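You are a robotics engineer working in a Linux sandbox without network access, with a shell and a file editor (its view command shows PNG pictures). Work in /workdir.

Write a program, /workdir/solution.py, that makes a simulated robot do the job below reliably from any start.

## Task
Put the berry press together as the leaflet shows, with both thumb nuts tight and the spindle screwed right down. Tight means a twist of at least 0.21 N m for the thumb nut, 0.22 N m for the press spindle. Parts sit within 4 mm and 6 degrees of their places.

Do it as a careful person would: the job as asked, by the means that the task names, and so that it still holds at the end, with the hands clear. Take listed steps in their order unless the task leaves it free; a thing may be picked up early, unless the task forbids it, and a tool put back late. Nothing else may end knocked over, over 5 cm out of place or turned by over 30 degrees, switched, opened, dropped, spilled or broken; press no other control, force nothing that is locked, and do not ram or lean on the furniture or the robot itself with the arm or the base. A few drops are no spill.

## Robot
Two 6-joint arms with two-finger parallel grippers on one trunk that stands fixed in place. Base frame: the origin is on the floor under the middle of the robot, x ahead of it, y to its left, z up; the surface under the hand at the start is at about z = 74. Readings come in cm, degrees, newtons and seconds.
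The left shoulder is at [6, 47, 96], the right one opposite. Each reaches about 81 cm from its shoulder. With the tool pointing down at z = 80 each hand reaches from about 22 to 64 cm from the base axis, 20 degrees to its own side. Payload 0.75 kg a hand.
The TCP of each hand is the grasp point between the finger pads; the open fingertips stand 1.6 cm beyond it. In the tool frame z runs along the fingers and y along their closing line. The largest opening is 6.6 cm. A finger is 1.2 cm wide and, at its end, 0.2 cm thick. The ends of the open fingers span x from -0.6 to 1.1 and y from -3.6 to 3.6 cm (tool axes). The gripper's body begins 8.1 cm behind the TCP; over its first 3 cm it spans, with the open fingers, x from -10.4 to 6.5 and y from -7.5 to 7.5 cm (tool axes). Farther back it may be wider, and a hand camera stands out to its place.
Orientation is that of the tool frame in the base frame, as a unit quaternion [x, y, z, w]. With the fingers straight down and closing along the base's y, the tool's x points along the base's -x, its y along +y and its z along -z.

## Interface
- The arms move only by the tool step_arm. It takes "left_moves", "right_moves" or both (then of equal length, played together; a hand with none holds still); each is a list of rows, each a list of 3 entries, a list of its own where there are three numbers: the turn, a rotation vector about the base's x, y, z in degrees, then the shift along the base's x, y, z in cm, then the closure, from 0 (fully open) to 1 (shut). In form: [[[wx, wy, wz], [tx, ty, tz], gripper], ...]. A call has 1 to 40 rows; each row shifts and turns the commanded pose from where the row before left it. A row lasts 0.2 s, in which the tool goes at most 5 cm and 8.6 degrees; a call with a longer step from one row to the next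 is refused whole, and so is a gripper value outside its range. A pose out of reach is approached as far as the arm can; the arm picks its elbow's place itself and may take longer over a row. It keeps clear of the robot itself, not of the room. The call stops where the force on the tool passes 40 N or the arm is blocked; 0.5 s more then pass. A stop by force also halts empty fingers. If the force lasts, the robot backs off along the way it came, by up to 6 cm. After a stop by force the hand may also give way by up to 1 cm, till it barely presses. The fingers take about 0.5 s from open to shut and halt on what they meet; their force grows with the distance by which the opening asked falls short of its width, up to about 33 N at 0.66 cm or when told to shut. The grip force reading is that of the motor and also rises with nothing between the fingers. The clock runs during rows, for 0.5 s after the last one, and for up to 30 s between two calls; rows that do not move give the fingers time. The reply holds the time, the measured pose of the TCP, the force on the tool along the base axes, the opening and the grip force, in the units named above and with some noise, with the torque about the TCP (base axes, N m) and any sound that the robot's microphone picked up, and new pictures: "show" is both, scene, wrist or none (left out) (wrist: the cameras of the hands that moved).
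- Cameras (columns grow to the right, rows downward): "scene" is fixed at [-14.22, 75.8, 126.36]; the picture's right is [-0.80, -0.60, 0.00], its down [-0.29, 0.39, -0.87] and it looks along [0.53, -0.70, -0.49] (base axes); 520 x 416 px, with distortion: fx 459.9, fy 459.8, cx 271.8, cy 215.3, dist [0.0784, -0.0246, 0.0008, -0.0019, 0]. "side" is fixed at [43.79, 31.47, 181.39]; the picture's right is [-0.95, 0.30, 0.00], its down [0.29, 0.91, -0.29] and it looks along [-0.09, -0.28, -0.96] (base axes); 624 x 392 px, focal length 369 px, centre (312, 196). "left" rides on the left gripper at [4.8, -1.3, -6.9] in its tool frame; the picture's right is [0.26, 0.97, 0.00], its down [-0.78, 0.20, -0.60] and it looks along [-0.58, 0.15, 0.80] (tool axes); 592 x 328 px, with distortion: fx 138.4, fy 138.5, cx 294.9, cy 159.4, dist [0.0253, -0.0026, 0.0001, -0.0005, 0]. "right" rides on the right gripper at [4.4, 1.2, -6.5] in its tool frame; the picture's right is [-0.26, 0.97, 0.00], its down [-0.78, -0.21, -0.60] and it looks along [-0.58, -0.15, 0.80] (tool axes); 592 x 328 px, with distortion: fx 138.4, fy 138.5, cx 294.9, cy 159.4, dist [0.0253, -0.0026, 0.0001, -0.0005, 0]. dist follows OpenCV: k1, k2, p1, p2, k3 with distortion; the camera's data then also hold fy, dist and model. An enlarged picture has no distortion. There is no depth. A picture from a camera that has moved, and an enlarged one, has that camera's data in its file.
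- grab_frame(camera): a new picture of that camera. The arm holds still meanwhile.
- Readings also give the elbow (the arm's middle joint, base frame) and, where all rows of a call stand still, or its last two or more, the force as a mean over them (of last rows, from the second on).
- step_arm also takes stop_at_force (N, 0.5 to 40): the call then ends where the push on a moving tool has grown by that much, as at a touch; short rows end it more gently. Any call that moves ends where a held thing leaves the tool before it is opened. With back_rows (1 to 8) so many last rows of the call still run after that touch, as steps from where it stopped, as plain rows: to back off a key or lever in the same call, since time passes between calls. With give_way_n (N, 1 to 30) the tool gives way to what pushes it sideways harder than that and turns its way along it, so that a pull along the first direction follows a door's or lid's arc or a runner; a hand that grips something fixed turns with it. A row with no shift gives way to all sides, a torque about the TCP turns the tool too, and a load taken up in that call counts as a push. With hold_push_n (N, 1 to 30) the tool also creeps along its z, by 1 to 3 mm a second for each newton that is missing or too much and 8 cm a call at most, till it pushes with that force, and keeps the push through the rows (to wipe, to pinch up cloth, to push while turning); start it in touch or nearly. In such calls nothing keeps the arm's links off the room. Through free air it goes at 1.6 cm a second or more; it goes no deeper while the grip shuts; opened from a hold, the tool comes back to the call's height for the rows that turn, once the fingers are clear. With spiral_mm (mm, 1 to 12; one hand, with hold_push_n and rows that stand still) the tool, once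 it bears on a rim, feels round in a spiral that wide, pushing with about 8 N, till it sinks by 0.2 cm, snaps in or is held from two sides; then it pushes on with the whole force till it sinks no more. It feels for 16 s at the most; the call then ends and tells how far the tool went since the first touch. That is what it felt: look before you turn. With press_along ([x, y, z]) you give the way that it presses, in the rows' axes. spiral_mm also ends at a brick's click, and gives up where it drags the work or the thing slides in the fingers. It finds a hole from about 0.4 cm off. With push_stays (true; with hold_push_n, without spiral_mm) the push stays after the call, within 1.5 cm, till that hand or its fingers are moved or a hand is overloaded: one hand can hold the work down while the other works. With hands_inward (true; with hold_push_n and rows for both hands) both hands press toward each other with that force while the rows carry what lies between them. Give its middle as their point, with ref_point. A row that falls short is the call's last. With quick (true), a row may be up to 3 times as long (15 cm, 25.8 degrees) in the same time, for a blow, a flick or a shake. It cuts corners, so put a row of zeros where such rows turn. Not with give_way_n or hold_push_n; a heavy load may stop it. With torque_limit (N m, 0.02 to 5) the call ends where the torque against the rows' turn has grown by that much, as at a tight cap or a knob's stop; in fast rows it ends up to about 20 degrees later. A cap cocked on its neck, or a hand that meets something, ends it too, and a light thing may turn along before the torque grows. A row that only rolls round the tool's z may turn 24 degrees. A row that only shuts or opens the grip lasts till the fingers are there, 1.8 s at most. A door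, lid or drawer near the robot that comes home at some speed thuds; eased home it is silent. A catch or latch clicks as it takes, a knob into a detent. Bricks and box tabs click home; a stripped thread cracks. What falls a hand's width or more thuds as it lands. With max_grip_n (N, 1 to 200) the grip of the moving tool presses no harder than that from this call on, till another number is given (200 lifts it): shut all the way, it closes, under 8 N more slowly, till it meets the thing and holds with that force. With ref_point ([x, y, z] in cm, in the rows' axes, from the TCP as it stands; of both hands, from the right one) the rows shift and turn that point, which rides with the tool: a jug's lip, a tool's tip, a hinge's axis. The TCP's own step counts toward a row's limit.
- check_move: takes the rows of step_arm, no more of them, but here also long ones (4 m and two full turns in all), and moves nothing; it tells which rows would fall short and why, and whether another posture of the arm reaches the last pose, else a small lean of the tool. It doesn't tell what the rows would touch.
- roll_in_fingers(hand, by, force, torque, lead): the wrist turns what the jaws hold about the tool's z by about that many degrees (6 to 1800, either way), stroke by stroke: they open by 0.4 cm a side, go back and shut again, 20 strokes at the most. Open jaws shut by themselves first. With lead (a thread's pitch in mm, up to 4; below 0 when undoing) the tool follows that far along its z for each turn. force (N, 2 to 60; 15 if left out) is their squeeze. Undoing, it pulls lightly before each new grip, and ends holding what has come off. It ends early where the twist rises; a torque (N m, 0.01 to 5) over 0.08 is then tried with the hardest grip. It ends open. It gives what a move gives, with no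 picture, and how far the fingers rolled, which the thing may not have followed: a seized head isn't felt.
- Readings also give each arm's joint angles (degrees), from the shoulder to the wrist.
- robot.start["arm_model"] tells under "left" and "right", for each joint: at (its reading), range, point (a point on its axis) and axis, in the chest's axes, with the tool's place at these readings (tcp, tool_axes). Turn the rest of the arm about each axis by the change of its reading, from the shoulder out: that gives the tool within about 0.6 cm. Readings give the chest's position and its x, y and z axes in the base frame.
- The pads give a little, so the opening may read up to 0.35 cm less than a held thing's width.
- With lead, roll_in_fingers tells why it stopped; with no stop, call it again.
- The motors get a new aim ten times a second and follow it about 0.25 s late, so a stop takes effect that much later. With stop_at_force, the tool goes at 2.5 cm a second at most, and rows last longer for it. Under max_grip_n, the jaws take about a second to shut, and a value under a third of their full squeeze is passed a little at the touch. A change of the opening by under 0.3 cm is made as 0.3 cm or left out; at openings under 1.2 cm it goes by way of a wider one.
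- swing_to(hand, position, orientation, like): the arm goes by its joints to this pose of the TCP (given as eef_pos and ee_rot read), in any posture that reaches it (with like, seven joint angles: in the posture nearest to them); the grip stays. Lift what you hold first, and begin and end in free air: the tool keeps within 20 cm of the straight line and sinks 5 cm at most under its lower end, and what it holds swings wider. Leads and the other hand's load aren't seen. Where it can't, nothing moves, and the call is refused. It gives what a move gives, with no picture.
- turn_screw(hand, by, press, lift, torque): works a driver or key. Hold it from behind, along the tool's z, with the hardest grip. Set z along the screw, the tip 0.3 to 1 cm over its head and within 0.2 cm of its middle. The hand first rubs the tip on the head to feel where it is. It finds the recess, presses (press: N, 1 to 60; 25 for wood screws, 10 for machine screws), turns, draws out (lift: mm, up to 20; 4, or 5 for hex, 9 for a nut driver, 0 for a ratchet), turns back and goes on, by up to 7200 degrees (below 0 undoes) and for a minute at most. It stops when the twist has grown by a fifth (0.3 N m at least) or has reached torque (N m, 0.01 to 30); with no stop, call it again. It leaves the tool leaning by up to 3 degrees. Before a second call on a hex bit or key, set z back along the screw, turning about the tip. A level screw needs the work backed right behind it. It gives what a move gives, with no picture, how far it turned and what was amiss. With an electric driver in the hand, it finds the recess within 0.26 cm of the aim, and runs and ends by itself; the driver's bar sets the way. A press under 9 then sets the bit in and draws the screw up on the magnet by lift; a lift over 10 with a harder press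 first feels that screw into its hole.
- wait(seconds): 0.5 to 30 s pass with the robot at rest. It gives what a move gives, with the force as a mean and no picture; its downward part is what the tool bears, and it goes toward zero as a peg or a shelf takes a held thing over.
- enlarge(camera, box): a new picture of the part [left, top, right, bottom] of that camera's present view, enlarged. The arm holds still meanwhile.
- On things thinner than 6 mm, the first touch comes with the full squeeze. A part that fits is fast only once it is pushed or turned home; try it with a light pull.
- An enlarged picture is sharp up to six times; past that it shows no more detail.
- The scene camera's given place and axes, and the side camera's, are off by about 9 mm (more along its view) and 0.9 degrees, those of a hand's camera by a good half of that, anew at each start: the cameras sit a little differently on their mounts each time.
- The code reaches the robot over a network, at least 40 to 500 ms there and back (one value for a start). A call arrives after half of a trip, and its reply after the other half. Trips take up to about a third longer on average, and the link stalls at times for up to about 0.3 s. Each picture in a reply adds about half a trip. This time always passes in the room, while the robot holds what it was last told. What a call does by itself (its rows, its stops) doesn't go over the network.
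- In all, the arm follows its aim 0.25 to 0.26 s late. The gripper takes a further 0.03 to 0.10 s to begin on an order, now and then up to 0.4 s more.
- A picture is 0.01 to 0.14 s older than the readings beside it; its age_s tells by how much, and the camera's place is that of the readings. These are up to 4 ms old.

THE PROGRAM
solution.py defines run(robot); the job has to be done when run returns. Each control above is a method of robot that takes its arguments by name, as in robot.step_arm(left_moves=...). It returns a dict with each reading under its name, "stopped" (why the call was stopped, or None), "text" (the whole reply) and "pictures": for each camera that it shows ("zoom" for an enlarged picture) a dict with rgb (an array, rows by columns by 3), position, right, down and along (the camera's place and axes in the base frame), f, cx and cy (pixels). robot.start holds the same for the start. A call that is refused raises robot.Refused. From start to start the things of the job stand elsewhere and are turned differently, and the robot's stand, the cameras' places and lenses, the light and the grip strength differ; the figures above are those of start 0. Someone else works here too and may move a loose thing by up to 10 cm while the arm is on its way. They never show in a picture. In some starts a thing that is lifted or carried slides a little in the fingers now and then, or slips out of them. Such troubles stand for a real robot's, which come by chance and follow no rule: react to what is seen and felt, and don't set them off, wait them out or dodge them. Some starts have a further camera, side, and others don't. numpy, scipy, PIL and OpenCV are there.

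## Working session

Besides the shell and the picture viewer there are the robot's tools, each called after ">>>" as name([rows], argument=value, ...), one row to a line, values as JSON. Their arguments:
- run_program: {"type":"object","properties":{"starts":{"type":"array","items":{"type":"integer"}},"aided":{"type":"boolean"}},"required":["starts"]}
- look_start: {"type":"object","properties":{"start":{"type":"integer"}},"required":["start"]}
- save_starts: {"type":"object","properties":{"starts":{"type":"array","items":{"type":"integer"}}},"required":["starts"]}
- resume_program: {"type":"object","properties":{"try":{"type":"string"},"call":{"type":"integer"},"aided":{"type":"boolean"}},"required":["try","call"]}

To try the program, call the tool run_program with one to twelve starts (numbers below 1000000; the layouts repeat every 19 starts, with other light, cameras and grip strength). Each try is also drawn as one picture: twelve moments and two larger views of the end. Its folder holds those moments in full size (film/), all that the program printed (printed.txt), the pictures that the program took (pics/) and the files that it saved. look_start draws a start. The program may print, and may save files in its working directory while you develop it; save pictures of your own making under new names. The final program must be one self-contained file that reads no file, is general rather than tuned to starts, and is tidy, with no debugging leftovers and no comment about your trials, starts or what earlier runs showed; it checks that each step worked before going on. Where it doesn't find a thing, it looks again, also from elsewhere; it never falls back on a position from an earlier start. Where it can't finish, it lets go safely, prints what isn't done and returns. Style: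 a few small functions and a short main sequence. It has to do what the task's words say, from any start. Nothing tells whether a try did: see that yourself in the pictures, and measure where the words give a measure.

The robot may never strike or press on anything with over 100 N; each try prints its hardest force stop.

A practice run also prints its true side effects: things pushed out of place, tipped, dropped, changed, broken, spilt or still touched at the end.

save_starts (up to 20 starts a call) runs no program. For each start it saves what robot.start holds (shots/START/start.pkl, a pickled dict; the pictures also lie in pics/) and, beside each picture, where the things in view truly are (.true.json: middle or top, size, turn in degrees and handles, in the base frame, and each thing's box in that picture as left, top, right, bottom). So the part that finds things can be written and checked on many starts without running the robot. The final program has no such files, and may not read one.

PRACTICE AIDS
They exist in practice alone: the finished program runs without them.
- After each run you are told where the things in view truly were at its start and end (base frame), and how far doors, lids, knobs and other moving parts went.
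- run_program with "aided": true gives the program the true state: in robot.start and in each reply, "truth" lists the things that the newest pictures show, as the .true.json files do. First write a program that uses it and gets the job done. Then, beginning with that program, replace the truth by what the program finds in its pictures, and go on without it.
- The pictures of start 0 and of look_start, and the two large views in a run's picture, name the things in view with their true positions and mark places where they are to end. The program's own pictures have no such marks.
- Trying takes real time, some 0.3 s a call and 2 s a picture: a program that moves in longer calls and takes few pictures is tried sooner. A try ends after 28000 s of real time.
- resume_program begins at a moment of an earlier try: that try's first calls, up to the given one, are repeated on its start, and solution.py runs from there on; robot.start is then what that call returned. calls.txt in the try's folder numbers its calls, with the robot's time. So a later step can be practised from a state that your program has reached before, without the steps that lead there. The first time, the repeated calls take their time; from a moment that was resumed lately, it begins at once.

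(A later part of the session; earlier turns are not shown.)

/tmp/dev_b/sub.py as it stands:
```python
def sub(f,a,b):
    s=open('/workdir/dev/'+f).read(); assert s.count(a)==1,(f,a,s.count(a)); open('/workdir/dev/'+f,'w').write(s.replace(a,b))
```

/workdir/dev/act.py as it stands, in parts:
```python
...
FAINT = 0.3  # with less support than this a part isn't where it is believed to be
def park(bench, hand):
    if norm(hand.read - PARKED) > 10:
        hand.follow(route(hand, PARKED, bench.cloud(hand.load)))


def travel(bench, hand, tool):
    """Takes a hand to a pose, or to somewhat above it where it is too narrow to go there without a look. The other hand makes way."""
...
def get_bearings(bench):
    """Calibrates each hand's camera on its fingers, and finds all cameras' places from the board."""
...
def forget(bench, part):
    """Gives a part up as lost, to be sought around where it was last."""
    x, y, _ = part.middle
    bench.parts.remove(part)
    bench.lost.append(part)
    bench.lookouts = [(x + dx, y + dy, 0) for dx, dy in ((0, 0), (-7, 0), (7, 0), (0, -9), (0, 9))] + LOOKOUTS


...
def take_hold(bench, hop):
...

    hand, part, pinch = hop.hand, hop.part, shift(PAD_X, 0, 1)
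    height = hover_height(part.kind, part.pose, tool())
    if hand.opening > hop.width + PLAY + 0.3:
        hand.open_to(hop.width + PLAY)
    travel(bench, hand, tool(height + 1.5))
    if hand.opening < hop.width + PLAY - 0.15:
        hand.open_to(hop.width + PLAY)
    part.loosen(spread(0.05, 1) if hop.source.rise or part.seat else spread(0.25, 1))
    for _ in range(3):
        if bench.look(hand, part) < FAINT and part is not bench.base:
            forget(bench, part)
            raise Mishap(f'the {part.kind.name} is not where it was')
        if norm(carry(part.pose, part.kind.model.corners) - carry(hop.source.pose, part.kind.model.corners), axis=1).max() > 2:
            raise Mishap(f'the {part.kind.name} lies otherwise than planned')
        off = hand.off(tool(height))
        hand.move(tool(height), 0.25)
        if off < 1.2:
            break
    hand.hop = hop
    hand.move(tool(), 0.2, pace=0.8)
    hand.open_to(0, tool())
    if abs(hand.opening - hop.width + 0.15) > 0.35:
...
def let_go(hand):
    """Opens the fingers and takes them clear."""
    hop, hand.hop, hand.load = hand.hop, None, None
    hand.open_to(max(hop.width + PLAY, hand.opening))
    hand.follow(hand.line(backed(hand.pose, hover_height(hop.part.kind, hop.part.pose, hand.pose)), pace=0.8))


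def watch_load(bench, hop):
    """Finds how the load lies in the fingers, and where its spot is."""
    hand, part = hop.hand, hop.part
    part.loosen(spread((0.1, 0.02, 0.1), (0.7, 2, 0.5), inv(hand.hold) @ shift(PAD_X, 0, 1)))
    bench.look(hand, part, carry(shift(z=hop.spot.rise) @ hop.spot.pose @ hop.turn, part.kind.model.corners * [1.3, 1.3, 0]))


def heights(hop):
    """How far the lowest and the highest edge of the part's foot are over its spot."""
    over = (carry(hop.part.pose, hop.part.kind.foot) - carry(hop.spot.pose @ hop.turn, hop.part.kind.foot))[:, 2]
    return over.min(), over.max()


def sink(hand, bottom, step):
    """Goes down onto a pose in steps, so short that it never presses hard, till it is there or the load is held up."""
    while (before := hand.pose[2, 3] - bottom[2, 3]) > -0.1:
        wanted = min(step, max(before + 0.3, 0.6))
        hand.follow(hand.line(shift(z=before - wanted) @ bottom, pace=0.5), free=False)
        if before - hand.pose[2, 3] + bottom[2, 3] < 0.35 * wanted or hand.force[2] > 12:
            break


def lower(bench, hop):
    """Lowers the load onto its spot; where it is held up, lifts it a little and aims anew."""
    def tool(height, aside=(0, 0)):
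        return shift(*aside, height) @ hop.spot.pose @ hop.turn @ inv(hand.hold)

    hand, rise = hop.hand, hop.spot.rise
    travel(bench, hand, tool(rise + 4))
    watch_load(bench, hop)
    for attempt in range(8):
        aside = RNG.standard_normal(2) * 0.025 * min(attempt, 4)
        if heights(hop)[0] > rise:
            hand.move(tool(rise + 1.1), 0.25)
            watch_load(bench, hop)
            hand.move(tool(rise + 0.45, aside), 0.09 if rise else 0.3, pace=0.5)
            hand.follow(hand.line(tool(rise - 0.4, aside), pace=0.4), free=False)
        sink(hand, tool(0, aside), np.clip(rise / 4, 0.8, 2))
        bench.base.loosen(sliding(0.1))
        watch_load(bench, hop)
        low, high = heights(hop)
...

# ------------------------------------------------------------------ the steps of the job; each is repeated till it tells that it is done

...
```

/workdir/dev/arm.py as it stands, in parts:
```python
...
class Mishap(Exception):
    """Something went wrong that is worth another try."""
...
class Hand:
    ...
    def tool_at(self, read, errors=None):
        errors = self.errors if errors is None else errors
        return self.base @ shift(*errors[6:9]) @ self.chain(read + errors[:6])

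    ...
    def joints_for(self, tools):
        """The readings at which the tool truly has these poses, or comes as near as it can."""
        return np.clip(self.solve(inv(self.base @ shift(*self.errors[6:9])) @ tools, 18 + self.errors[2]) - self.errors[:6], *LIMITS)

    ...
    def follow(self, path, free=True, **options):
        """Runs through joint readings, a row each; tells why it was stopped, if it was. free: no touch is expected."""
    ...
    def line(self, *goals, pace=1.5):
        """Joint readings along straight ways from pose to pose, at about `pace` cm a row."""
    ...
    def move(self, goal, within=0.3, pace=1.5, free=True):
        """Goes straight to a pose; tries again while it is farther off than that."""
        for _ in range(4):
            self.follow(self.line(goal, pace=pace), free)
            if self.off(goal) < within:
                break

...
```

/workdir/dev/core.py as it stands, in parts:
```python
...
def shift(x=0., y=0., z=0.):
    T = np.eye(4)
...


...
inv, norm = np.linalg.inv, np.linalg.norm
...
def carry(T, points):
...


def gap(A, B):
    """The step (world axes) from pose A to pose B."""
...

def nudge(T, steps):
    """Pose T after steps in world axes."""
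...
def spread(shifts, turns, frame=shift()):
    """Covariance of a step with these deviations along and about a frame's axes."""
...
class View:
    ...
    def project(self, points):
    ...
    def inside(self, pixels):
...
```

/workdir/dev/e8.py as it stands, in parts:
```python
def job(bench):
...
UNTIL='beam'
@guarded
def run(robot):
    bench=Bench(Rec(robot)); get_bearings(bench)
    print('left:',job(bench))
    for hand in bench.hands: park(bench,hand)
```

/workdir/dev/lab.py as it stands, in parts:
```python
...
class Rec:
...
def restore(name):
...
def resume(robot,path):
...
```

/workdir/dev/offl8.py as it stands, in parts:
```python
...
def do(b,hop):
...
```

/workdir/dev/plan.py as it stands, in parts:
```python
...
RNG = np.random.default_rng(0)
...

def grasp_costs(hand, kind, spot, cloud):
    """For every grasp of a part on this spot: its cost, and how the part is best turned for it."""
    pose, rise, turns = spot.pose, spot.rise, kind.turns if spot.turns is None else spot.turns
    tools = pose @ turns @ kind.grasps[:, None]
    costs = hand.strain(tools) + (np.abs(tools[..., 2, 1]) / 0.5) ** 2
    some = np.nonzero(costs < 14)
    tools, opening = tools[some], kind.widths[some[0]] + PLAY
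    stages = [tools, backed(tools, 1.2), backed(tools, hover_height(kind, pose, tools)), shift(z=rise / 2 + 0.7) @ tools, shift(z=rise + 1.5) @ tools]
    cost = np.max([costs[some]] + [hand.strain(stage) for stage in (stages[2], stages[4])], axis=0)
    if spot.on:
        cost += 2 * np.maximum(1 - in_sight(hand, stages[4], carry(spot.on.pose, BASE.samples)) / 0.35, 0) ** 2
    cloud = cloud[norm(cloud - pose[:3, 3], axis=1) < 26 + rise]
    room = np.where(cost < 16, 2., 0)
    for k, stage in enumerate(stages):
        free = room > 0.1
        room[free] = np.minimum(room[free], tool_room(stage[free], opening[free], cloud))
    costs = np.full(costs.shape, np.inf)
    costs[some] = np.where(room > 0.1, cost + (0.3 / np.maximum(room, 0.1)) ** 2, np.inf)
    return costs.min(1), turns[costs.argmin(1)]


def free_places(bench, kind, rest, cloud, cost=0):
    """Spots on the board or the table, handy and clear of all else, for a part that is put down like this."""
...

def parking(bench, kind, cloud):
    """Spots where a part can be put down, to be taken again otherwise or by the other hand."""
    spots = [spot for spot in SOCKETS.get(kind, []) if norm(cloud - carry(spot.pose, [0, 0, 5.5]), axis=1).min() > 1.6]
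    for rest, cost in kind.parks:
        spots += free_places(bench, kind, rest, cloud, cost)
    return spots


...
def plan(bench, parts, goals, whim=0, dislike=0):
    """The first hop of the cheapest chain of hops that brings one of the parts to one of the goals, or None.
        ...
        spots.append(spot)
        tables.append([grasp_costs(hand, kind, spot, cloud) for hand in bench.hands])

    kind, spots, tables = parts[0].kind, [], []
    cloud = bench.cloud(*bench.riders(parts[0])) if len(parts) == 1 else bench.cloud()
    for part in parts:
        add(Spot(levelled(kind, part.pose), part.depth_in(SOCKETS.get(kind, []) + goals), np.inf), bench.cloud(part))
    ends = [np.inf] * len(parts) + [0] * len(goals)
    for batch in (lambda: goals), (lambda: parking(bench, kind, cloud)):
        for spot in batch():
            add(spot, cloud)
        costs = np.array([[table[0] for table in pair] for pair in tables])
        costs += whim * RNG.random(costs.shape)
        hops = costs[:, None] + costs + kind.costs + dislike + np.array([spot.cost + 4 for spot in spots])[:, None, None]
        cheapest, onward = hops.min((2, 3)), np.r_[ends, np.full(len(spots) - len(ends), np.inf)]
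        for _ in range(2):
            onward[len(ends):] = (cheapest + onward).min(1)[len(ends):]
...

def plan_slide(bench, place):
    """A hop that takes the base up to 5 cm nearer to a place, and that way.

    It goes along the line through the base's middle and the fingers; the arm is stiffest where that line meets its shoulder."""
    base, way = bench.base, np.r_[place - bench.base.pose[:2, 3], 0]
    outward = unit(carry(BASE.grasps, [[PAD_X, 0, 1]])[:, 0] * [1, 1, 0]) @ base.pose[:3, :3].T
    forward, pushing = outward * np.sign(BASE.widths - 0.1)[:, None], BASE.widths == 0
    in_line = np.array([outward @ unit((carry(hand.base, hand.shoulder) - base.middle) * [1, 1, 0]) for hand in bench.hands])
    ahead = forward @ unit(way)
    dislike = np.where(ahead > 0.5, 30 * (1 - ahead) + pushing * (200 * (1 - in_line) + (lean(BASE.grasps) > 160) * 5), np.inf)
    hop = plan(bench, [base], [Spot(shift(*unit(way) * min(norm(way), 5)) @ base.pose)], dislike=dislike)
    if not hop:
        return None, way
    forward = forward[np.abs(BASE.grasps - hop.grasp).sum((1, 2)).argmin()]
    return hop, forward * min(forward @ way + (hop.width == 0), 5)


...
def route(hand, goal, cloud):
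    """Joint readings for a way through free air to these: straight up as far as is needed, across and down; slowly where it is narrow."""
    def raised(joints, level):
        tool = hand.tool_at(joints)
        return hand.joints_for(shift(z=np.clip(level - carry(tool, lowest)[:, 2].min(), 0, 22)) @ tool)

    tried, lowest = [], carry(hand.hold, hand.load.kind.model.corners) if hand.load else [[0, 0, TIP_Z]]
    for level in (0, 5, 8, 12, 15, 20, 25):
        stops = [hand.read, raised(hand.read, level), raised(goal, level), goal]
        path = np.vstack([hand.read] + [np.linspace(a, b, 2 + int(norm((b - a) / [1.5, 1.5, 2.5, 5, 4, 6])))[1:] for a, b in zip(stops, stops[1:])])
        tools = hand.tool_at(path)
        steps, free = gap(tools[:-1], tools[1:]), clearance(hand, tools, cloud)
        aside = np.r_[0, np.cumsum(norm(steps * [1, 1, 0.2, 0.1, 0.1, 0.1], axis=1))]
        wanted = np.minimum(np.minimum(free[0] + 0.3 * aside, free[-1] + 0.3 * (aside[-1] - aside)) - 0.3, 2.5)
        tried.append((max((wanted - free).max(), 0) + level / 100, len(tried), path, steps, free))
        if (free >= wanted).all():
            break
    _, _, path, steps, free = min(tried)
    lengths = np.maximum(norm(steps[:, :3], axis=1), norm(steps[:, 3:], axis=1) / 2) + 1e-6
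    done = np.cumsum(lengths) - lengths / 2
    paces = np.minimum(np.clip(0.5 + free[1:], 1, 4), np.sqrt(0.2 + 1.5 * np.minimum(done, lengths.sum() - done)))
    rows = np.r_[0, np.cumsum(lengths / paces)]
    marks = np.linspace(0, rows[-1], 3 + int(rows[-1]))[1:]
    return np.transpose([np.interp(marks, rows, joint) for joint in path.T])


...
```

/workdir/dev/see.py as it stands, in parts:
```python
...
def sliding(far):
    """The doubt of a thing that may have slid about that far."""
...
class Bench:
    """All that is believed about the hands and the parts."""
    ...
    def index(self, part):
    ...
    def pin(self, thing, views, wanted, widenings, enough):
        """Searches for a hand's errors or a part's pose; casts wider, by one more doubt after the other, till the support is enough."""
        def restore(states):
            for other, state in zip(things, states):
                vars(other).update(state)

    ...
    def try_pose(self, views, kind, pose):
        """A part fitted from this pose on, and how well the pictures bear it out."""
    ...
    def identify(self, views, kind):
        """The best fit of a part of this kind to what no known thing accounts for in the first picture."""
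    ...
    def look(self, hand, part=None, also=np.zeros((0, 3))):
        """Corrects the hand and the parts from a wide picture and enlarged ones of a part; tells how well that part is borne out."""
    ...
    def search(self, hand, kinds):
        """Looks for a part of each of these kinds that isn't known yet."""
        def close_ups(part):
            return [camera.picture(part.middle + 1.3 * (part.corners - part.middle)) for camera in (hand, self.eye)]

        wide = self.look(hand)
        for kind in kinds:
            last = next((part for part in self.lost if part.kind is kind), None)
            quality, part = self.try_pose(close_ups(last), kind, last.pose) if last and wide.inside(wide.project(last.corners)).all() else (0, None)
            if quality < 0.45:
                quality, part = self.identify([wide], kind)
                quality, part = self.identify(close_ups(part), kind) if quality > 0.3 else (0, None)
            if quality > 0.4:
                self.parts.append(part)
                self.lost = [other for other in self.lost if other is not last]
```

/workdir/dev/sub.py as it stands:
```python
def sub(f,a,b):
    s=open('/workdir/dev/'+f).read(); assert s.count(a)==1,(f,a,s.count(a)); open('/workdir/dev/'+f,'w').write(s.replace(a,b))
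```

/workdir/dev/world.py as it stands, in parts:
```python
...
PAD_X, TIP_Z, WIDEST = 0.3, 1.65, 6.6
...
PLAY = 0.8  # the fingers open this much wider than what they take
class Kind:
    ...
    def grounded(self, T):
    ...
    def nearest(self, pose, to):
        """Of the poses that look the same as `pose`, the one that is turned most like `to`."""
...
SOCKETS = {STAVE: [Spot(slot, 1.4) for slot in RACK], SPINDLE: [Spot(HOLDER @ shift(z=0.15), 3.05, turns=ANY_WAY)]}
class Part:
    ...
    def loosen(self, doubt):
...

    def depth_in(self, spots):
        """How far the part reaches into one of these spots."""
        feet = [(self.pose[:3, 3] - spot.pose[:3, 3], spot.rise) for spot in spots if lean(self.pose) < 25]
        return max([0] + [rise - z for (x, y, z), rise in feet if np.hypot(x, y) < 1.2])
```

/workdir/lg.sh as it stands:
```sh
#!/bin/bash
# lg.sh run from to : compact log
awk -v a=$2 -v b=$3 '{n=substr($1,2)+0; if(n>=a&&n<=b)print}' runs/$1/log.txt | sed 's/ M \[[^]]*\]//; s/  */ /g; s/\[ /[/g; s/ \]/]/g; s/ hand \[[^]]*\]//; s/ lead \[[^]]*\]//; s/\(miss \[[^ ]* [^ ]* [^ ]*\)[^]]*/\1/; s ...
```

```bash
cd /workdir; ls -t runs | head -3; grep -E "TRIAL|look|CHECK" runs/031_start1/log.txt | sed 's/  */ /g' | cut -c1-170 | head -90
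```

```text
031_start1
030_start3
030_start2
[593 865s] look l b0.60 q0.94 hand [-0. 0.09 -0.13 -0.25 0.11 -0.04] beam [ 0.01 -0.01 0.01 -0.02 -0.16 0.04] at [-13.88 23.83 1. ] lean 0.3 true-est [ 0.08 0.07 -0. ] ti
[601 878s] look l b0.65 q0.94 hand [ 0.02 -0. 0.13 0.07 0.01 0.07] beam [ 0.02 -0.09 0.1 -0.04 0.21 0.22] at [-6.62 3.08 20.47] lean 0.9 true-est [ 0.12 0.02 -0.07] tilt 
[605 882s] look l b0.66 q0.93 hand [-0.04 0.05 0.03 -0.09 -0.01 0.02] beam [-0.04 0.05 0.03 -0.12 -0.05 0.03] at [-6.82 3.31 18.69] lean 0.2 true-est [ 0.12 0.09 -0.09] t
[613 891s] look l b0.67 q0.90 hand [-0.03 0.04 -0.06 -0.04 0.13 -0.01] beam [-0.03 0.03 -0.06 -0.2 0.16 -0.04] at [-6.93 3.28 16.86] lean 0.5 true-est [ 0.03 0.12 -0.06] 
[613 891s] CHECKPOINT
[615 900s] TRIAL - [ 0.07 -0.09 -0. 0.03 -0.16 0.13] 2.91->0.87 [-0.36 -0.04 0.07]
[617 908s] TRIAL c1 [ 0.07 -0.09 -0. 0.03 -0.16 0.13] 2.44->0.72 [-1.45 0.75 -4.69]
[619 915s] TRIAL c2 [ 0.07 -0.09 -0. 0.03 -0.16 0.13] 2.57->0.77 [-8.03 9.77 -5.05]
[621 923s] TRIAL c1n [ 0.07 -0.09 -0. 0.03 -0.16 0.13] 2.37->0.42 [ 3.82 -5.57 -1.65]
[623 931s] TRIAL c2n [ 0.07 -0.09 -0. 0.03 -0.16 0.13] 2.51->-0.01 [-0.57 0.74 -4.63]
[625 939s] TRIAL r1 [ 0.07 -0.09 -0. 0.03 -0.16 0.13] 2.42->1.82 [ 8.51 -11.48 4.36]
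[627 946s] TRIAL r2 [ 0.07 -0.09 -0. 0.03 -0.16 0.13] 2.78->0.77 [ 12.26 -16.21 -3.63]
[629 954s] TRIAL r2n [ 0.07 -0.09 -0. 0.03 -0.16 0.13] 2.38->0.25 [ 4.85 -6.48 -1.3 ]
[631 962s] TRIAL y [ 0.07 -0.09 -0. 0.03 -0.16 0.13] 2.58->0.40 [ 7.25 -10.3 -1.03]
[633 970s] TRIAL c1r1 [ 0.07 -0.09 -0. 0.03 -0.16 0.13] 2.21->1.00 [ 4.19 -5.5 -4.99]
[637 971s] look l b0.68 q0.90 hand [ 0.01 0.04 -0.01 -0.11 0.18 -0.04] beam [-0.01 0.05 0.02 0.07 0.71 -0.09] at [-6.84 3.17 16.68] lean 0.4 true-est [ 0.04 0.13 -0.08] t
[639 980s] TRIAL - [ 0.08 0.16 -0. 0.19 0.47 -0.01] 2.21->1.03 [ 0.94 -2.2 0.99]
[641 988s] TRIAL c1 [ 0.08 0.16 -0. 0.19 0.47 -0.01] 2.26->1.00 [-5.6 6.56 -6.41]
[643 996s] TRIAL c2 [ 0.08 0.16 -0. 0.19 0.47 -0.01] 2.31->0.79 [-7.27 8.8 -5.14]
[645 1003s] TRIAL c1n [ 0.08 0.16 -0. 0.19 0.47 -0.01] 2.83->0.70 [ 1.38 -2.46 -1.15]
[647 1011s] TRIAL c2n [ 0.08 0.16 -0. 0.19 0.47 -0.01] 2.27->1.22 [ 4.28 -5.92 6.42]
[649 1019s] TRIAL r1 [ 0.08 0.16 -0. 0.19 0.47 -0.01] 1.41->1.13 [ 5.66 -9.04 -6.78]
[651 1026s] TRIAL r2 [ 0.08 0.16 -0. 0.19 0.47 -0.01] 1.30->1.10 [ 10.3 -14.99 -3.11]
[653 1034s] TRIAL r2n [ 0.08 0.16 -0. 0.19 0.47 -0.01] 2.40->1.24 [ 4.72 -7.27 9.06]
[655 1041s] TRIAL y [ 0.08 0.16 -0. 0.19 0.47 -0.01] 1.42->0.70 [ 2.92 -5.21 -0.74]
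[657 1049s] TRIAL c1r1 [ 0.08 0.16 -0. 0.19 0.47 -0.01] 2.28->1.03 [ 9.23 -13.14 -4.15]
[661 1051s] look l b0.68 q0.91 hand [-0.02 0.07 0.01 -0.09 -0.08 0.01] beam [-0.02 0.14 -0.07 3.9 0.08 -0.03] at [-6.88 3.25 16.15] lean 3.8 true-est [ 0.08 0.05 -0.05] t
[663 1060s] TRIAL - [ 0.05 0.26 0. 0.37 0.55 -0.35] 2.67->0.93 [-0.16 -1.54 0.15]
[665 1068s] TRIAL c1 [ 0.05 0.26 0. 0.37 0.55 -0.35] 2.21->0.81 [ 1.72 -3.87 -6.68]
[667 1076s] TRIAL c2 [ 0.05 0.26 0. 0.37 0.55 -0.35] 2.66->0.88 [-5.73 5.13 -6.62]
[669 1083s] TRIAL c1n [ 0.05 0.26 0. 0.37 0.55 -0.35] 2.16->0.63 [ 6.26 -8.46 0.18]
[671 1091s] TRIAL c2n [ 0.05 0.26 0. 0.37 0.55 -0.35] 2.66->0.39 [ 7.16 -10.5 -3.99]
[673 1099s] TRIAL r1 [ 0.05 0.26 0. 0.37 0.55 -0.35] 2.53->1.05 [ 8.78 -11.82 -4.94]
[675 1106s] TRIAL r2 [ 0.05 0.26 0. 0.37 0.55 -0.35] 2.07->1.12 [ 10.25 -13.43 -2.66]
[677 1114s] TRIAL r2n [ 0.05 0.26 0. 0.37 0.55 -0.35] 2.95->1.19 [ 1.05 -2.32 2.85]
[679 1122s] TRIAL y [ 0.05 0.26 0. 0.37 0.55 -0.35] 2.35->1.79 [-7. 7.92 2.54]
[681 1129s] TRIAL c1r1 [ 0.05 0.26 0. 0.37 0.55 -0.35] 2.82->1.05 [ 13.36 -18.07 -3.92]
[685 1130s] look l b0.66 q0.92 hand [-0.01 0.04 0.02 -0.11 0.04 -0.04] beam [-0.01 0.06 0.11 0.47 -0.14 0.21] at [-6.91 3.35 16.44] lean 0.4 true-est [ 0.01 0.05 -0.14] t
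[687 1140s] TRIAL - [ 0.14 -0.07 0. 0.33 0.21 0.77] 2.61->1.97 [-0.08 -0.5 13.21]
[689 1147s] TRIAL c1 [ 0.14 -0.07 0. 0.33 0.21 0.77] 2.68->1.94 [-2.87 2.78 7.73]
[691 1154s] TRIAL c2 [ 0.14 -0.07 0. 0.33 0.21 0.77] 2.74->1.06 [-6.72 7.31 -4.99]
[693 1162s] TRIAL c1n [ 0.14 -0.07 0. 0.33 0.21 0.77] 2.55->0.69 [ 1.42 -2.36 -1.24]
[695 1169s] TRIAL c2n [ 0.14 -0.07 0. 0.33 0.21 0.77] 2.50->0.09 [ 2.64 -3.84 -3.6 ]
[697 1177s] TRIAL r1 [ 0.14 -0.07 0. 0.33 0.21 0.77] 2.60->1.37 [ 0.81 -1.58 -3.26]
[699 1185s] TRIAL r2 [ 0.14 -0.07 0. 0.33 0.21 0.77] 2.40->0.92 [ 9.44 -12.59 -4.32]
[701 1192s] TRIAL r2n [ 0.14 -0.07 0. 0.33 0.21 0.77] 2.51->0.70 [ 1.43 -2.69 -0.48]
[703 1200s] TRIAL y [ 0.14 -0.07 0. 0.33 0.21 0.77] 2.65->1.91 [-2.8 2.29 8.86]
[705 1207s] TRIAL c1r1 [ 0.14 -0.07 0. 0.33 0.21 0.77] 2.74->0.94 [ 10.6 -14.14 -3.4 ]
[709 1209s] look l b0.67 q0.91 hand [-0.03 0.08 0.06 -0.23 0.04 -0. ] beam [-0.03 0.03 0.11 -4.39 -0.1 -0.11] at [-6.82 3.3 16.63] lean 4.7 true-est [ 0.02 0.1 -0.13] til
[711 1218s] TRIAL - [-0.13 0.14 -0. 0.71 0.38 1.22] 3.14->1.26 [ 5.19 -6.46 6.42]
[713 1226s] TRIAL c1 [-0.13 0.14 -0. 0.71 0.38 1.22] 2.40->1.10 [-2.68 3.51 -4.69]
[715 1234s] TRIAL c2 [-0.13 0.14 -0. 0.71 0.38 1.22] 2.35->1.12 [-5.49 6.26 -5.21]
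[717 1241s] TRIAL c1n [-0.13 0.14 -0. 0.71 0.38 1.22] 2.51->0.75 [-3.32 4.23 -4.44]
[719 1249s] TRIAL c2n [-0.13 0.14 -0. 0.71 0.38 1.22] 2.24->0.19 [ 7.46 -9.41 -1.85]
[721 1257s] TRIAL r1 [-0.13 0.14 -0. 0.71 0.38 1.22] 2.73->1.09 [ 13.14 -16. -3.36]
[723 1265s] TRIAL r2 [-0.13 0.14 -0. 0.71 0.38 1.22] 2.16->1.03 [ 10.15 -14.1 -3.48]
[725 1272s] TRIAL r2n [-0.13 0.14 -0. 0.71 0.38 1.22] 2.54->1.25 [ 5.83 -7.24 7.12]
[727 1280s] TRIAL y [-0.13 0.14 -0. 0.71 0.38 1.22] 1.91->1.26 [-5.05 6.72 -1.18]
[729 1287s] TRIAL c1r1 [-0.13 0.14 -0. 0.71 0.38 1.22] 2.54->1.13 [ 11.84 -14.91 -2.16]
[733 1289s] look l b0.64 q0.91 hand [-0.02 0.06 0.05 -0.12 0.03 -0.09] beam [-0.02 0.11 0.04 4.21 0.03 -0.25] at [-6.81 3.2 16.82] lean 4.0 true-est [ 0.11 0.1 -0.12] til
[735 1299s] TRIAL - [ 0.03 0.13 0. -0.04 -0.22 -0.65] 2.72->1.20 [ 0.63 -2.27 3.81]
[737 1306s] TRIAL c1 [ 0.03 0.13 0. -0.04 -0.22 -0.65] 2.01->1.21 [-3.38 4.03 -4.58]
[739 1314s] TRIAL c2 [ 0.03 0.13 0. -0.04 -0.22 -0.65] 1.41->0.75 [-4.33 4.77 -3.51]
[741 1322s] TRIAL c1n [ 0.03 0.13 0. -0.04 -0.22 -0.65] 2.85->1.96 [-4.04 4.59 15.2 ]
[743 1329s] TRIAL c2n [ 0.03 0.13 0. -0.04 -0.22 -0.65] 2.67->1.96 [-1.73 1.91 13.88]
[745 1336s] TRIAL r1 [ 0.03 0.13 0. -0.04 -0.22 -0.65] 2.48->1.95 [-0.71 0.89 3.54]
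[747 1343s] TRIAL r2 [ 0.03 0.13 0. -0.04 -0.22 -0.65] 2.60->1.86 [ 5.43 -7.47 5.06]
[749 1350s] TRIAL r2n [ 0.03 0.13 0. -0.04 -0.22 -0.65] 2.68->0.41 [ 2.41 -4.28 -0.72]
[751 1358s] TRIAL y [ 0.03 0.13 0. -0.04 -0.22 -0.65] 2.12->1.85 [ 0.88 -1.94 11.87]
[753 1365s] TRIAL c1r1 [ 0.03 0.13 0. -0.04 -0.22 -0.65] 2.62->1.77 [ 6.48 -8.92 3.98]
[757 1366s] look l b0.59 q0.90 hand [-0.03 0.05 -0.03 -0.07 0.14 0.08] beam [-0.03 0.08 0.01 1.56 0.14 0.23] at [-7. 3.32 16.81] lean 1.0 true-est [ 0.1 0.08 -0.11] tilt 
```

```bash
cd /workdir; grep -n -E "MISHAP|STOPPED|SOUND|FORGET" runs/030_start14/log.txt | sed 's/  */ /g' | cut -c1-190 | head -40; for s in 1 2 3 4 9; do echo == $s; grep -E "MISHAP|SOUND" runs/030_start$s/log.txt | cut -c1-110| head -12; done
```

```text
66:[85 135s] STOPPED stopped in row 3 (left hand): the arm was blocked; the commanded pose is now the measured one
88:[107 167s] STOPPED stopped in row 3 (left hand): the arm was blocked; the commanded pose is now the measured one
111:[130 200s] STOPPED stopped in row 3 (left hand): the arm was blocked; the commanded pose is now the measured one
135:[153 234s] STOPPED stopped in row 3 (left hand): the arm was blocked; the commanded pose is now the measured one
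494:[553 865s] STOPPED stopped in row 5 (right hand): the held thing left the tool; the commanded pose is now the measured one
495:[554 866s] MISHAP the hoop slipped out of the fingers
496:[554 866s] FORGET hoop [-10. -18. 0.8] true-est [ 0. -0.3 -0. ] tilt 0 yaw -120.0
645:[728 1110s] STOPPED stopped in row 5 (left hand): the force on the tool passed its limit at 40 N (the readings are from after the stop); the commanded pose is now the measured one
646:[729 1112s] MISHAP stopped in row 5 (left hand): the force on the tool passed its limit at 40 N (the readings are from after the stop); the commanded pose is now the measured one
697:[790 1203s] MISHAP the ram lies otherwise than planned
702:[794 1207s] MISHAP the ram lies otherwise than planned
711:[804 1228s] STOPPED stopped in row 9 (right hand): the held thing left the tool; the commanded pose is now the measured one
712:[805 1229s] MISHAP the ram slipped out of the fingers
713:[805 1229s] FORGET ram [ -9.81 -27.47 12.4 ] true-est [-0.49 -0.83 -7.7 ] tilt 0 yaw 153.0
776:[885 1352s] MISHAP the ram does not go down
837:[959 1488s] SOUND heard: thud
842:[963 1490s] FORGET ram [-10.26 -28.38 4.72] true-est [-21.24 3.38 -77.52] tilt 104 yaw 82.0
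879:[1010 1566s] MISHAP no ram is to be seen
903:[1034 1615s] MISHAP no ram is to be seen
926:[1058 1664s] MISHAP no ram is to be seen
950:[1082 1710s] MISHAP no ram is to be seen
== 1
[680 972s] MISHAP the beam does not go down
== 2
[375 602s] MISHAP stopped in row 6 (right hand): the force on the tool passed its limit at 40 N (the readings 
[650 1063s] MISHAP stopped in row 12 (right hand): the force on the tool passed its limit at 43 N (the reading
[927 1533s] MISHAP stopped in row 5 (right hand): the force on the tool passed its limit at 40 N (the readings
[975 1600s] MISHAP stopped in row 5 (right hand): the force on the tool passed its limit at 40 N (the readings
[1011 1654s] MISHAP stopped in row 4 (right hand): the force on the tool passed its limit at 40 N (the reading
[1018 1666s] MISHAP stopped in row 4 (right hand): the force on the tool passed its limit at 49 N (the reading
[1025 1673s] MISHAP the beam lies otherwise than planned
[1036 1692s] MISHAP stopped in row 4 (right hand): the force on the tool passed its limit at 40 N (the reading
[1043 1704s] MISHAP stopped in row 5 (right hand): the force on the tool passed its limit at 40 N (the reading
[1050 1710s] MISHAP the beam lies otherwise than planned
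== 3
[683 1259s] MISHAP the beam lies otherwise than planned
[818 1489s] MISHAP the beam does not go down
[821 1496s] MISHAP stopped in row 15 (right hand): the arm was blocked; the commanded pose is now the measured
[828 1507s] MISHAP the beam is not where it was
[942 1698s] MISHAP the beam does not go down
[945 1705s] MISHAP stopped in row 8 (right hand): the arm was blocked; the commanded pose is now the measured 
[952 1712s] MISHAP the beam lies otherwise than planned
[1076 1904s] MISHAP the beam does not go down
== 4
[633 836s] MISHAP the beam does not go down
[751 960s] MISHAP the beam does not go down
[854 1069s] MISHAP the beam does not go down
== 9
```

```bash
cd /workdir; ./lg.sh 030_start14 530 575 | grep -v send | cut -c1-190; echo ...; ./lg.sh 030_start14 795 822 | grep -v send | cut -c1-190
```

```text
[532] look r b.51 q.67 hoop [-.01 .05 -.29 1.37 2. .25] at [-10.07 -17.95 1.46] lean 2.4 true-est [-.03 .05 .04] tilt 3 yaw -120.0 base [-14.08 7.42 -14.06]
[533] f 1 miss [.02 -.21 -.35] F [.9 .8 2.9] foot [-9.98 -18.23 .14]
[534] f 2 miss [.05 -.19 .4] F [-11. -12.4 13.1] foot [-9.95 -18.21 .03]
[535] f 2 miss [.05 -.2 .6] F [-7.2 -7.9 16.7] foot [-9.95 -18.22 .03]
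[538] look r b.46 q.82 hoop [.01 -.07 -.05 .44 .05 -.08] at [-9.95 -18.3 .79] lean .1 true-est [-.05 .1 .01] tilt 0 yaw -120.0 base [-14.08 7.42 -14.02]
[540] f 4 miss [.06 -.05 -.1] F [1.2 .4 -6.2]
[542] pin right q.33 [.03 .02 . .04 -.04 .02]
[544] look r b.33 q.92 hoop [.07 -.35 -.04 -.05 -.06 -.23] at [-9.93 -18.35 .76] lean .1 true-est [-.07 .15 .04] tilt 0 yaw -120.0 base [-14.08 7.42 -14.03]
[544] PLAN hoop [-9.93 -18.35 .76] right 1.36 tilt 0>0 to [-10. -18. .] [31. 61. 56. 1. 65. 62.]
[545] f 6 miss [-.22 .08 -.11] F [-11. -6.8 1.4]
[548] look r b.53 q.75 hoop [-.09 .18 .08 -.03 -.03 .11] at [-10.02 -18.17 .85] lean .1 true-est [.02 -.03 -.05] tilt 0 yaw -120.0 base [-14.08 7.42 -13.96]
[549] f 1 miss [-.12 -.09 -.13] F [-.1 .1 3.3]
[551] f 4 miss [-.06 -.01 -.41] F [.1 .2 2.5]
[553] STOPPED stopped in row 5 (right hand): the held thing left the tool; the commanded pose is now the measured one
[554] MISHAP the hoop slipped out of the fingers
[554] FORGET hoop [-10. -18. .8] true-est [. -.3 -.] tilt 0 yaw -120.0
[556] f 4 miss [-.47 -.31 -1.42] F [1.4 .7 -5.7]
[558] f 8 miss [-.13 -. -.31] F [2.1 1.6 -5.2]
[559] pin base q.27 [. -. -. -. -. -.]
[559] look r b.53 q.00 base [-14.08 7.42 -13.97]
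[561] PLAN hoop [-9.96 -18.36 .79] right 1.36 tilt 0>0 to [-10. -18. .] [44. 52. 74. 1. 56. 76.]
[562] f 7 miss [-.19 -.16 -.23] F [1.4 .5 3.3]
[563] pin right q.32 [-.01 -.07 -.05 -.05 .07 .02]
[565] look r b.32 q.82 hoop [. .01 -. .03 .01 .15] at [-9.96 -18.35 .79] lean .1 true-est [-.04 .05 .01] tilt 0 yaw -120.0 base [-14.08 7.42 -14.05]
[566] f 1 miss [-.09 -.1 .27] F [1.1 .4 3.4]
[568] f 5 miss [.07 .16 .21] F [-5.6 -5.3 3.2]
[570] f 3 miss [.04 .04 -.16] F [.8 .8 -8.9] foot [-9.83 -18.14 1.82]
[571] f 3 miss [-.22 -.11 -.37] F [.9 .9 -8.9] foot [-10.22 -18.12 3.61]
[574] look r b.53 q.86 hoop [-.03 -.01 .06 .34 .48 -.08] at [-10.24 -18.12 4.47] lean .8 true-est [-.06 .02 .03] tilt 1 yaw -120.0 base [-14.08 7.41 -14.03]
[575] f 2 miss [-.23 -.28 -.25] F [1.2 .6 1.] foot [-10.25 -18.29 .81]
...
[795] f 8 miss [.1 .17 .17] F [-2.9 -1.5 2.7]
[798] look r b.64 q.88 ram [.02 -.01 . .09 -.17 .] at [-10.35 -28.28 4.71] lean .3 true-est [-.05 .08 -.01] tilt 0 yaw 153.0 base [-14.03 7.41 -14.04]
[799] f 2 miss [.06 . .09] F [1.8 .8 3.4]
[801] f 6 miss [.07 -.01 .17] F [1.8 .9 3.1]
[803] f 3 miss [.1 .1 .12] F [3.1 1.9 -5.8] foot [-10.17 -28.2 2.08]
[804] STOPPED stopped in row 9 (right hand): the held thing left the tool; the commanded pose is now the measured one
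[805] MISHAP the ram slipped out of the fingers
[805] FORGET ram [-9.81 -27.47 12.4] true-est [-.49 -.83 -7.7] tilt 0 yaw 153.0
[807] f 5 miss [.18 .1 .43] F [1.9 1.1 -5.1]
[809] f 5 miss [-.11 -.28 -.35] F [13.7 8.4 1.1]
[810] pin base q.00 [. . -. -. -. .]
[810] look r b.65 q.00 base [-14.03 7.41 -14.04]
[814] identify ram q.88 [-10.26 -28.38 4.72] lean 0 true-est [-.04 .08 -.02] tilt 0 yaw 153.0
[814] PLAN ram [-10.26 -28.38 4.72] right 2.4 tilt 30>30 to [-14.04 7.41 1.99] [59. 63. 41. -8. 50. -161.]
[815] f 5 miss [-.2 .01 -.16] F [-1.7 -.8 1.7]
[818] look r b.64 q.87 ram [-.01 -.01 -.01 .22 .11 -.] at [-10.26 -28.42 4.71] lean .2 true-est [-.04 .12 -.01] tilt 0 yaw 153.0 base [-14.03 7.41 -14.02]
[819] f 1 miss [-.01 .13 -.17] F [-7.2 -4.1 1.1]
[821] f 5 miss [-.11 -. -.09] F [1.6 .8 3.3]
```

```bash
cd /workdir/dev; python - <<'P'
from sub import sub
# plan
sub('plan.py','''def grasp_costs(hand, kind, spot, cloud):
    """For every grasp of a part on this spot: its cost, and how the part is best turned for it."""
    pose, rise, turns = spot.pose, spot.rise, kind.turns if spot.turns is None else spot.turns
    tools = pose @ turns @ kind.grasps[:, None]
''','''def grasp_costs(hand, kind, spot, cloud):
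    """For every grasp of a part on this spot (only the present one, if it is held): its cost, and how the part is best turned for it."""
    pose, rise, turns = spot.pose, spot.rise, kind.turns if spot.turns is None else spot.turns
    grasps, widths = (inv(hand.hold)[None], np.array([hand.hop.width])) if hand.load else (kind.grasps, kind.widths)
    tools = pose @ turns @ grasps[:, None]
''')
sub('plan.py','kind.widths[some[0]] + PLAY','widths[some[0]] + PLAY')
sub('plan.py','''def parking(bench, kind, cloud):
    """Spots where a part can be put down, to be taken again otherwise or by the other hand."""
    spots = [spot for spot in SOCKETS.get(kind, []) if norm(cloud - carry(spot.pose, [0, 0, 5.5]), axis=1).min() > 1.6]
    for rest, cost in kind.parks:
        spots += free_places(bench, kind, rest, cloud, cost)
    return spots
''','''def parking(bench, part, cloud):
    """Other spots where a part can be put down, to be taken again otherwise or by the other hand."""
    kind = part.kind
    spots = [spot for spot in SOCKETS.get(kind, []) if norm(cloud - carry(spot.pose, [0, 0, 5.5]), axis=1).min() > 1.6]
    for rest, cost in kind.parks:
        spots += free_places(bench, kind, rest, cloud, cost)
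    return [spot for spot in spots if spot.turns is not None or part.strayed_from(kind.nearest(spot.pose, part.pose)) > 1.5]
''')
sub('plan.py','parking(bench, kind, cloud)):','parking(bench, parts[0], cloud)):')
sub('plan.py','''def plan_slide(''','''def plan_onward(bench, hop, spots):
    """The hop carried on to the best of these spots, with the part as it now lies in the fingers; None if no spot will do."""
    options = [(*grasp_costs(hop.hand, hop.part.kind, spot, bench.cloud(hop.part)), spot) for spot in spots]
    costs, turns, spot = min(options, key=lambda option: option[0][0] + option[2].cost, default=([np.inf], None, None))
    return hop._replace(grasp=inv(hop.hand.hold), spot=spot, turn=turns[0]) if np.isfinite(costs[0]) else None


def plan_slide(''')
sub('plan.py','''        tool = hand.tool_at(joints)
        return hand.joints_for(shift(z=np.clip(level - carry(tool, lowest)[:, 2].min(), 0, 22)) @ tool)
''','''        tool = hand.tool_at(joints)
        rises = np.arange(1, min(level - carry(tool, lowest)[:, 2].min(), 22), 1.2)
        return np.vstack([joints, *(hand.joints_for(shift(z=rise) @ tool) for rise in rises)])
''')
sub('plan.py','''        stops = [hand.read, raised(hand.read, level), raised(goal, level), goal]
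        path = np.vstack([hand.read] + [np.linspace(a, b, 2 + int(norm((b - a) / [1.5, 1.5, 2.5, 5, 4, 6])))[1:] for a, b in zip(stops, stops[1:])])
''','''        stops = np.vstack([raised(hand.read, level), raised(goal, level)[::-1]])
        path = np.vstack([hand.read] + [np.linspace(a, b, 2 + int(norm((b - a) / [1.5, 1.5, 2.5, 5, 4, 6])))[1:] for a, b in zip(stops, stops[1:])])
''')
sub('plan.py','for level in (0, 5, 8, 12, 15, 20, 25):','for level in (0, 5, 8, 12, 16, 21, 26):')
# world
sub('world.py','''    def depth_in(self, spots):''','''    def strayed_from(self, pose):
        return norm(self.corners - carry(pose, self.kind.model.corners), axis=1).max()

    def depth_in(self, spots):''')
# see
sub('see.py','''        restore(states)
        return support
''','''        restore(states if support > 0.25 else start)
        return support
''')
sub('see.py','''            quality, part = self.try_pose(close_ups(last), kind, last.pose) if last and wide.inside(wide.project(last.corners)).all() else (0, None)
            if quality < 0.45:
                quality, part = self.identify([wide], kind)
                quality, part = self.identify(close_ups(part), kind) if quality > 0.3 else (0, None)
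            if quality > 0.4:
                self.parts.append(part)
''','''            fits = [(0.4, None)]
            if last and wide.inside(wide.project(last.corners)).all():
                support, part = self.try_pose(close_ups(last), kind, last.pose)
                fits.append((support - 0.1, part))
            if fits[-1][0] < 0.6:
                quality, part = self.identify([wide], kind)
                fits += [self.identify(close_ups(part), kind)] if quality > 0.3 else []
            _, part = max(fits, key=lambda fit: fit[0])
            if part:
                self.parts.append(part)
''')
# act
sub('act.py','''    part.loosen(spread(0.05, 1) if hop.source.rise or part.seat else spread(0.25, 1))
    for _ in range(3):
        if bench.look(hand, part) < FAINT and part is not bench.base:
            forget(bench, part)
            raise Mishap(f'the {part.kind.name} is not where it was')
        if norm(carry(part.pose, part.kind.model.corners) - carry(hop.source.pose, part.kind.model.corners), axis=1).max() > 2:
''','''    fixed = hop.source.rise or part.seat
    part.loosen(spread(0.05 if fixed else 0.25, 1))
    for _ in range(3):
        if bench.look(hand, part) < (FAINT if fixed else max(FAINT, 0.62 - 0.12 * bench.mishaps)) and part is not bench.base:
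            forget(bench, part)
            raise Mishap(f'the {part.kind.name} is not where it was')
        if part.strayed_from(hop.source.pose) > 2:
''')
s=open('act.py').read()
a=s.index('def watch_load('); b=s.index('# ------------------------------------------------------------------ the steps of the job')
s=s[:a]+'''def watch_load(bench, hop):
    """Finds how the load lies in the fingers, and where its spot is."""
    hand, part = hop.hand, hop.part
    part.loosen(spread((0.1, 0.02, 0.1), (0.7, 2, 0.5), inv(hand.hold) @ shift(PAD_X, 0, 1)))
    bench.look(hand, part, carry(shift(z=hop.spot.rise) @ hop.spot.pose @ hop.turn, part.kind.model.corners * [1.3, 1.3, 0]))
    slid = gap(hop.grasp, inv(hand.hold))
    if norm(slid[:3]) > 0.9 or norm(slid[3:]) > 10:
        hand.hop = hop._replace(grasp=inv(hand.hold))
        raise Mishap(f'the {part.kind.name} has slid in the fingers')


def heights(hop):
    """How far the lowest and the highest edge of the part's foot are over its spot."""
    over = (carry(hop.part.pose, hop.part.kind.foot) - carry(hop.spot.pose @ hop.turn, hop.part.kind.foot))[:, 2]
    return over.min(), over.max()


def sink(hand, bottom, step):
    """Goes down onto a pose in steps, so short that it never presses hard, till it is there or the load is held up."""
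    while (before := hand.pose[2, 3] - bottom[2, 3]) > -0.1:
        wanted = min(step, max(before + 0.3, 0.6))
        hand.follow(hand.line(shift(z=before - wanted) @ bottom, pace=0.5), free=False)
        if before - hand.pose[2, 3] + bottom[2, 3] < 0.35 * wanted or hand.force[2] > 12:
            break


def wiggle_down(hand, bottom):
    """Presses the load lightly on toward a pose, leading it round in small circles, so that it gets past an edge."""
    k, height = np.arange(1, 21)[:, None], hand.pose[2, 3] - bottom[2, 3]
    steps = np.cos(2 * np.pi * (k + [0, 1.25, 0, 0, 0, 0]) / [5, 5, 1, 1, 1, 7]) * [0.35, 0.35, 0, 0, 0, 1.8] * np.minimum(np.minimum(k / 5, 1), (20 - k) / 3)
    steps[:, 2:3] = height - min(1.7, height + 0.5) * np.minimum(k / 12, 1)
    hand.follow(hand.joints_for(nudge(bottom @ hand.hold, steps) @ inv(hand.hold)), free=False)


def lift_off(hop, height):
    """Lifts the load, if it is at its spot, till its foot is this far over that."""
    if norm((hop.part.pose - hop.spot.pose)[:2, 3]) < 3:
        hop.hand.follow(hop.hand.line(shift(z=max(height - heights(hop)[0], 0)) @ hop.hand.pose, pace=0.6), free=False)


def lower(bench, hop):
    """Lowers the load onto its spot. Where it is held up within, it is wiggled; where on the brim, it is lifted and aimed anew."""
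    def tool(height, aside=(0, 0)):
        return shift(*aside, height) @ hop.spot.pose @ hop.turn @ inv(hand.hold)

    hand, rise = hop.hand, hop.spot.rise
    travel(bench, hand, tool(rise + 4))
    watch_load(bench, hop)
    for attempt in range(6):
        aside, step = RNG.standard_normal(2) * 0.025 * min(attempt, 4), np.clip(rise / 4, 0.8, 2)
        if heights(hop)[0] > rise:
            hand.move(tool(rise + 1.1), 0.25)
            watch_load(bench, hop)
            hand.move(tool(rise + 0.45, aside), 0.09 if rise else 0.3, pace=0.5)
            hand.follow(hand.line(tool(rise - 0.4, aside), pace=0.4), free=False)
        sink(hand, tool(0, aside), step)
        if 0.3 < heights(hop)[1] < rise - 0.6:
            wiggle_down(hand, tool(0))
            sink(hand, tool(0), step)
        bench.base.loosen(sliding(0.1))
        watch_load(bench, hop)
        low, high = heights(hop)
        if high < 0.33:
            return
        lift_off(hop, rise + 1 if high > rise - 0.6 else low + 0.8 * (attempt % 2))
    raise Mishap(f'the {hop.part.kind.name} does not go down')


def put_down(bench, hop):
    """Lowers the load, lets it go, and looks where it has come to rest."""
    hand, part = hop.hand, hop.part
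    hand.hop = hop
    lower(bench, hop)
    let_go(hand)
    part.pose, part.doubt = hop.spot.pose @ hop.turn, 0
    part.loosen(spread((0.1, 0.1, 0.2), 2))
    if bench.look(hand, part) < FAINT:
        forget(bench, part)


def put_away(bench, hop):
    """Puts down a load after a mishap: at first where it was to go, else on a free spot, at the worst just as it hangs."""
    part, cloud = hop.part, bench.cloud(hop.part)
    lift_off(hop, hop.spot.rise + 2)
    hanging = part.kind.grounded(shift(*-part.pose[:3, 3]) @ part.pose)
    onward = bench.mishaps < 3 and plan_onward(bench, hop, [hop.spot])
    onward = onward or plan_onward(bench, hop, parking(bench, part, cloud)) or plan_onward(bench, hop, free_places(bench, part.kind, hanging, cloud))
    put_down(bench, onward or hop._replace(spot=hop.source, turn=shift()))


def free_hands(bench):
    """After a mishap: gives up what fell, puts down what is still held, and takes the fingers clear."""
    for hand in bench.hands:
        hop = hand.hop
        if hand.load and hand.opening < hop.width - 0.55:
            if hop.spot and norm((hop.part.pose - hop.spot.pose)[:2, 3]) < 1.5:
                hop.part.pose = hop.spot.pose @ hop.turn
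            forget(bench, hop.part)
        elif hand.load and hop.spot:
            put_away(bench, hop)
        if hand.hop:
            let_go(hand)


'''+s[b:]
open('act.py','w').write(s)
P
sed -i "s/^UNTIL=.*/UNTIL=None/" e8.py
python - <<'P'
s=open('/workdir/dev/e8.py').read()
s=s[:s.index('@guarded')]
open('/workdir/dev/job.py','w').write(s)
open('/workdir/dev/e8.py','w').write('''@guarded
def run(robot):
    bench=Bench(Rec(robot)); get_bearings(bench)
    print('left:',job(bench))
    for hand in bench.hands: park(bench,hand)
''')
P
cat > ../rs.sh <<'E'
#!/bin/bash
# rs.sh RUN N [until] : build a resuming solution
cat > /workdir/dev/er.py <<P
UNTIL='$3'
@guarded
def run(robot):
    bench,*_=resume(robot,'$1/ck$2.pkl')
    print('left:',job(bench))
    for hand in bench.hands: park(bench,hand)
P
cd /workdir; ./build.sh core.py world.py arm.py plan.py see.py act.py lab.py job.py er.py && python solution.py
E
chmod +x ../rs.sh; cat job.py; python offl8.py 9 | cut -c1-1500
```

```text
def job(bench):
    if norm(bench.base.pose[:2,3])<1 and not any(p.seat for p in bench.parts):
        if not persist(bench,make_room): return 'room'
        for stop in way_in(bench)[0]:
            if not persist(bench,slide_base,stop,1.2): return 'slide'
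    for kind in SEATS:
        for seat in filling_order(bench,kind):
            if not any(p.seat is seat for p in bench.parts) and not persist(bench,fill,kind,seat): return kind.name
            if kind in THREADS and not persist(bench,tighten,next(p for p in bench.parts if p.seat is seat),[]): return 'tight '+kind.name
        if kind.name==UNTIL: return 'until'
    if not persist(bench,slide_base,np.zeros(2),4): return 'back'
UNTIL=None
9 park:16r 20.3/20.3 0.0s | st:17r 3.1/3.5 0.0s | >:30r 2.3/2.3 0.1s | st:16r 2.6/2.6 0.0s | >:19r 0.6/0.6 0.1s | st:22r 0.5/0.5 0.0s | >:18r 2.4/2.4 0.1s | park:18r 1.2/1.2 0.0s | st:17r 5.9/6.2 0.0s | >:7r 2.1/2.1 0.0s | park:19r 4.0/4.3 0.0s | st:22r 6.0/6.0 0.0s | >:31r 0.6/0.6 0.1s | park:22r 1.3/1.3 0.0s | st:16r 6.0/6.2 0.0s | >:9r 2.4/2.4 0.0s | park:19r 4.0/4.3 0.0s | st:22r 6.0/6.0 0.0s | >:25r 0.6/0.6 0.1s | park:17r 1.1/1.1 0.0s | st:15r 6.1/6.2 0.0s | >:10r 2.4/2.4 0.0s | park:19r 4.0/4.3 0.0s | st:29r 5.7/5.7 0.0s | >:19r 0.6/0.6 0.1s | park:23r 1.6/1.6 0.0s | st:16r 10.1/10.1 0.0s | >:8r 2.1/2.1 0.0s | park:19r 4.0/4.3 0.0s | st:22r 6.9/6.9 0.0s | >:19r 0.6/0.6 0.1s | park:17r 1.3/1.3 0.0s | st:14r 10.1/10.1 0.0s | >:10r 2.4/2.4 0.0s | park:19r 4.0/4.3 0.0s | st:29r 5.0/5.0 0.0s | >:22r 0.6/0.6 0.0s | ho:23r 2.7/2.7 0.0s | >:17r 2.3/2.3 0.1s | ra:20r 4.9/4.9 0.0s | >:22r 1.0/1.0 0.1s | park:16r 2.8/4.2 0.0s | po:18r 12.6/12.6 0.0s | >:16r 2.3/2.3 0.1s | po:14r 1.1/1.1 0.0s | >:13r 2.3/2.3 0.0s | park:20r 8.1/12.1 0.0s | po:19r 5.8/14.0 0.0s | >:14r 2.3/2.3 0.0s | park:16r 1.2/1.2 0.0s | be:14r 5.0/5.0 0.0s | >:22r 1.1/1.1 0.1s | park:21r 3.1/3.7 0.0s | be:21r 3.2/4.8 0.0s | >:13r 2.1/2.3 0.0s | nu:20r 4.8/4.8 0.0s | >:32r 2.3/2.3 0.1s | nu:16r 4.9/4.9 0.0s | >:17r 2.2/2.2 0.0s | sp:32r 1.6/1.6 0.0s | >:26r 0.4/0.4 0.1s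 | sp:16r 2.5/3.6 0.0s | >:30r 1.8/1.8 0.1s
```

```bash
cd /workdir/dev; python - <<'P'
from sub import sub
sub('act.py',"    if norm(slid[:3]) > 0.9 or norm(slid[3:]) > 10:\n","    if (norm(slid[:3]) > 0.9 or norm(slid[3:]) > 10) and heights(hop)[1] > 0.33:\n")
P
cd ..; ./rs.sh 030_start1 588
```

```text
(no output)
```

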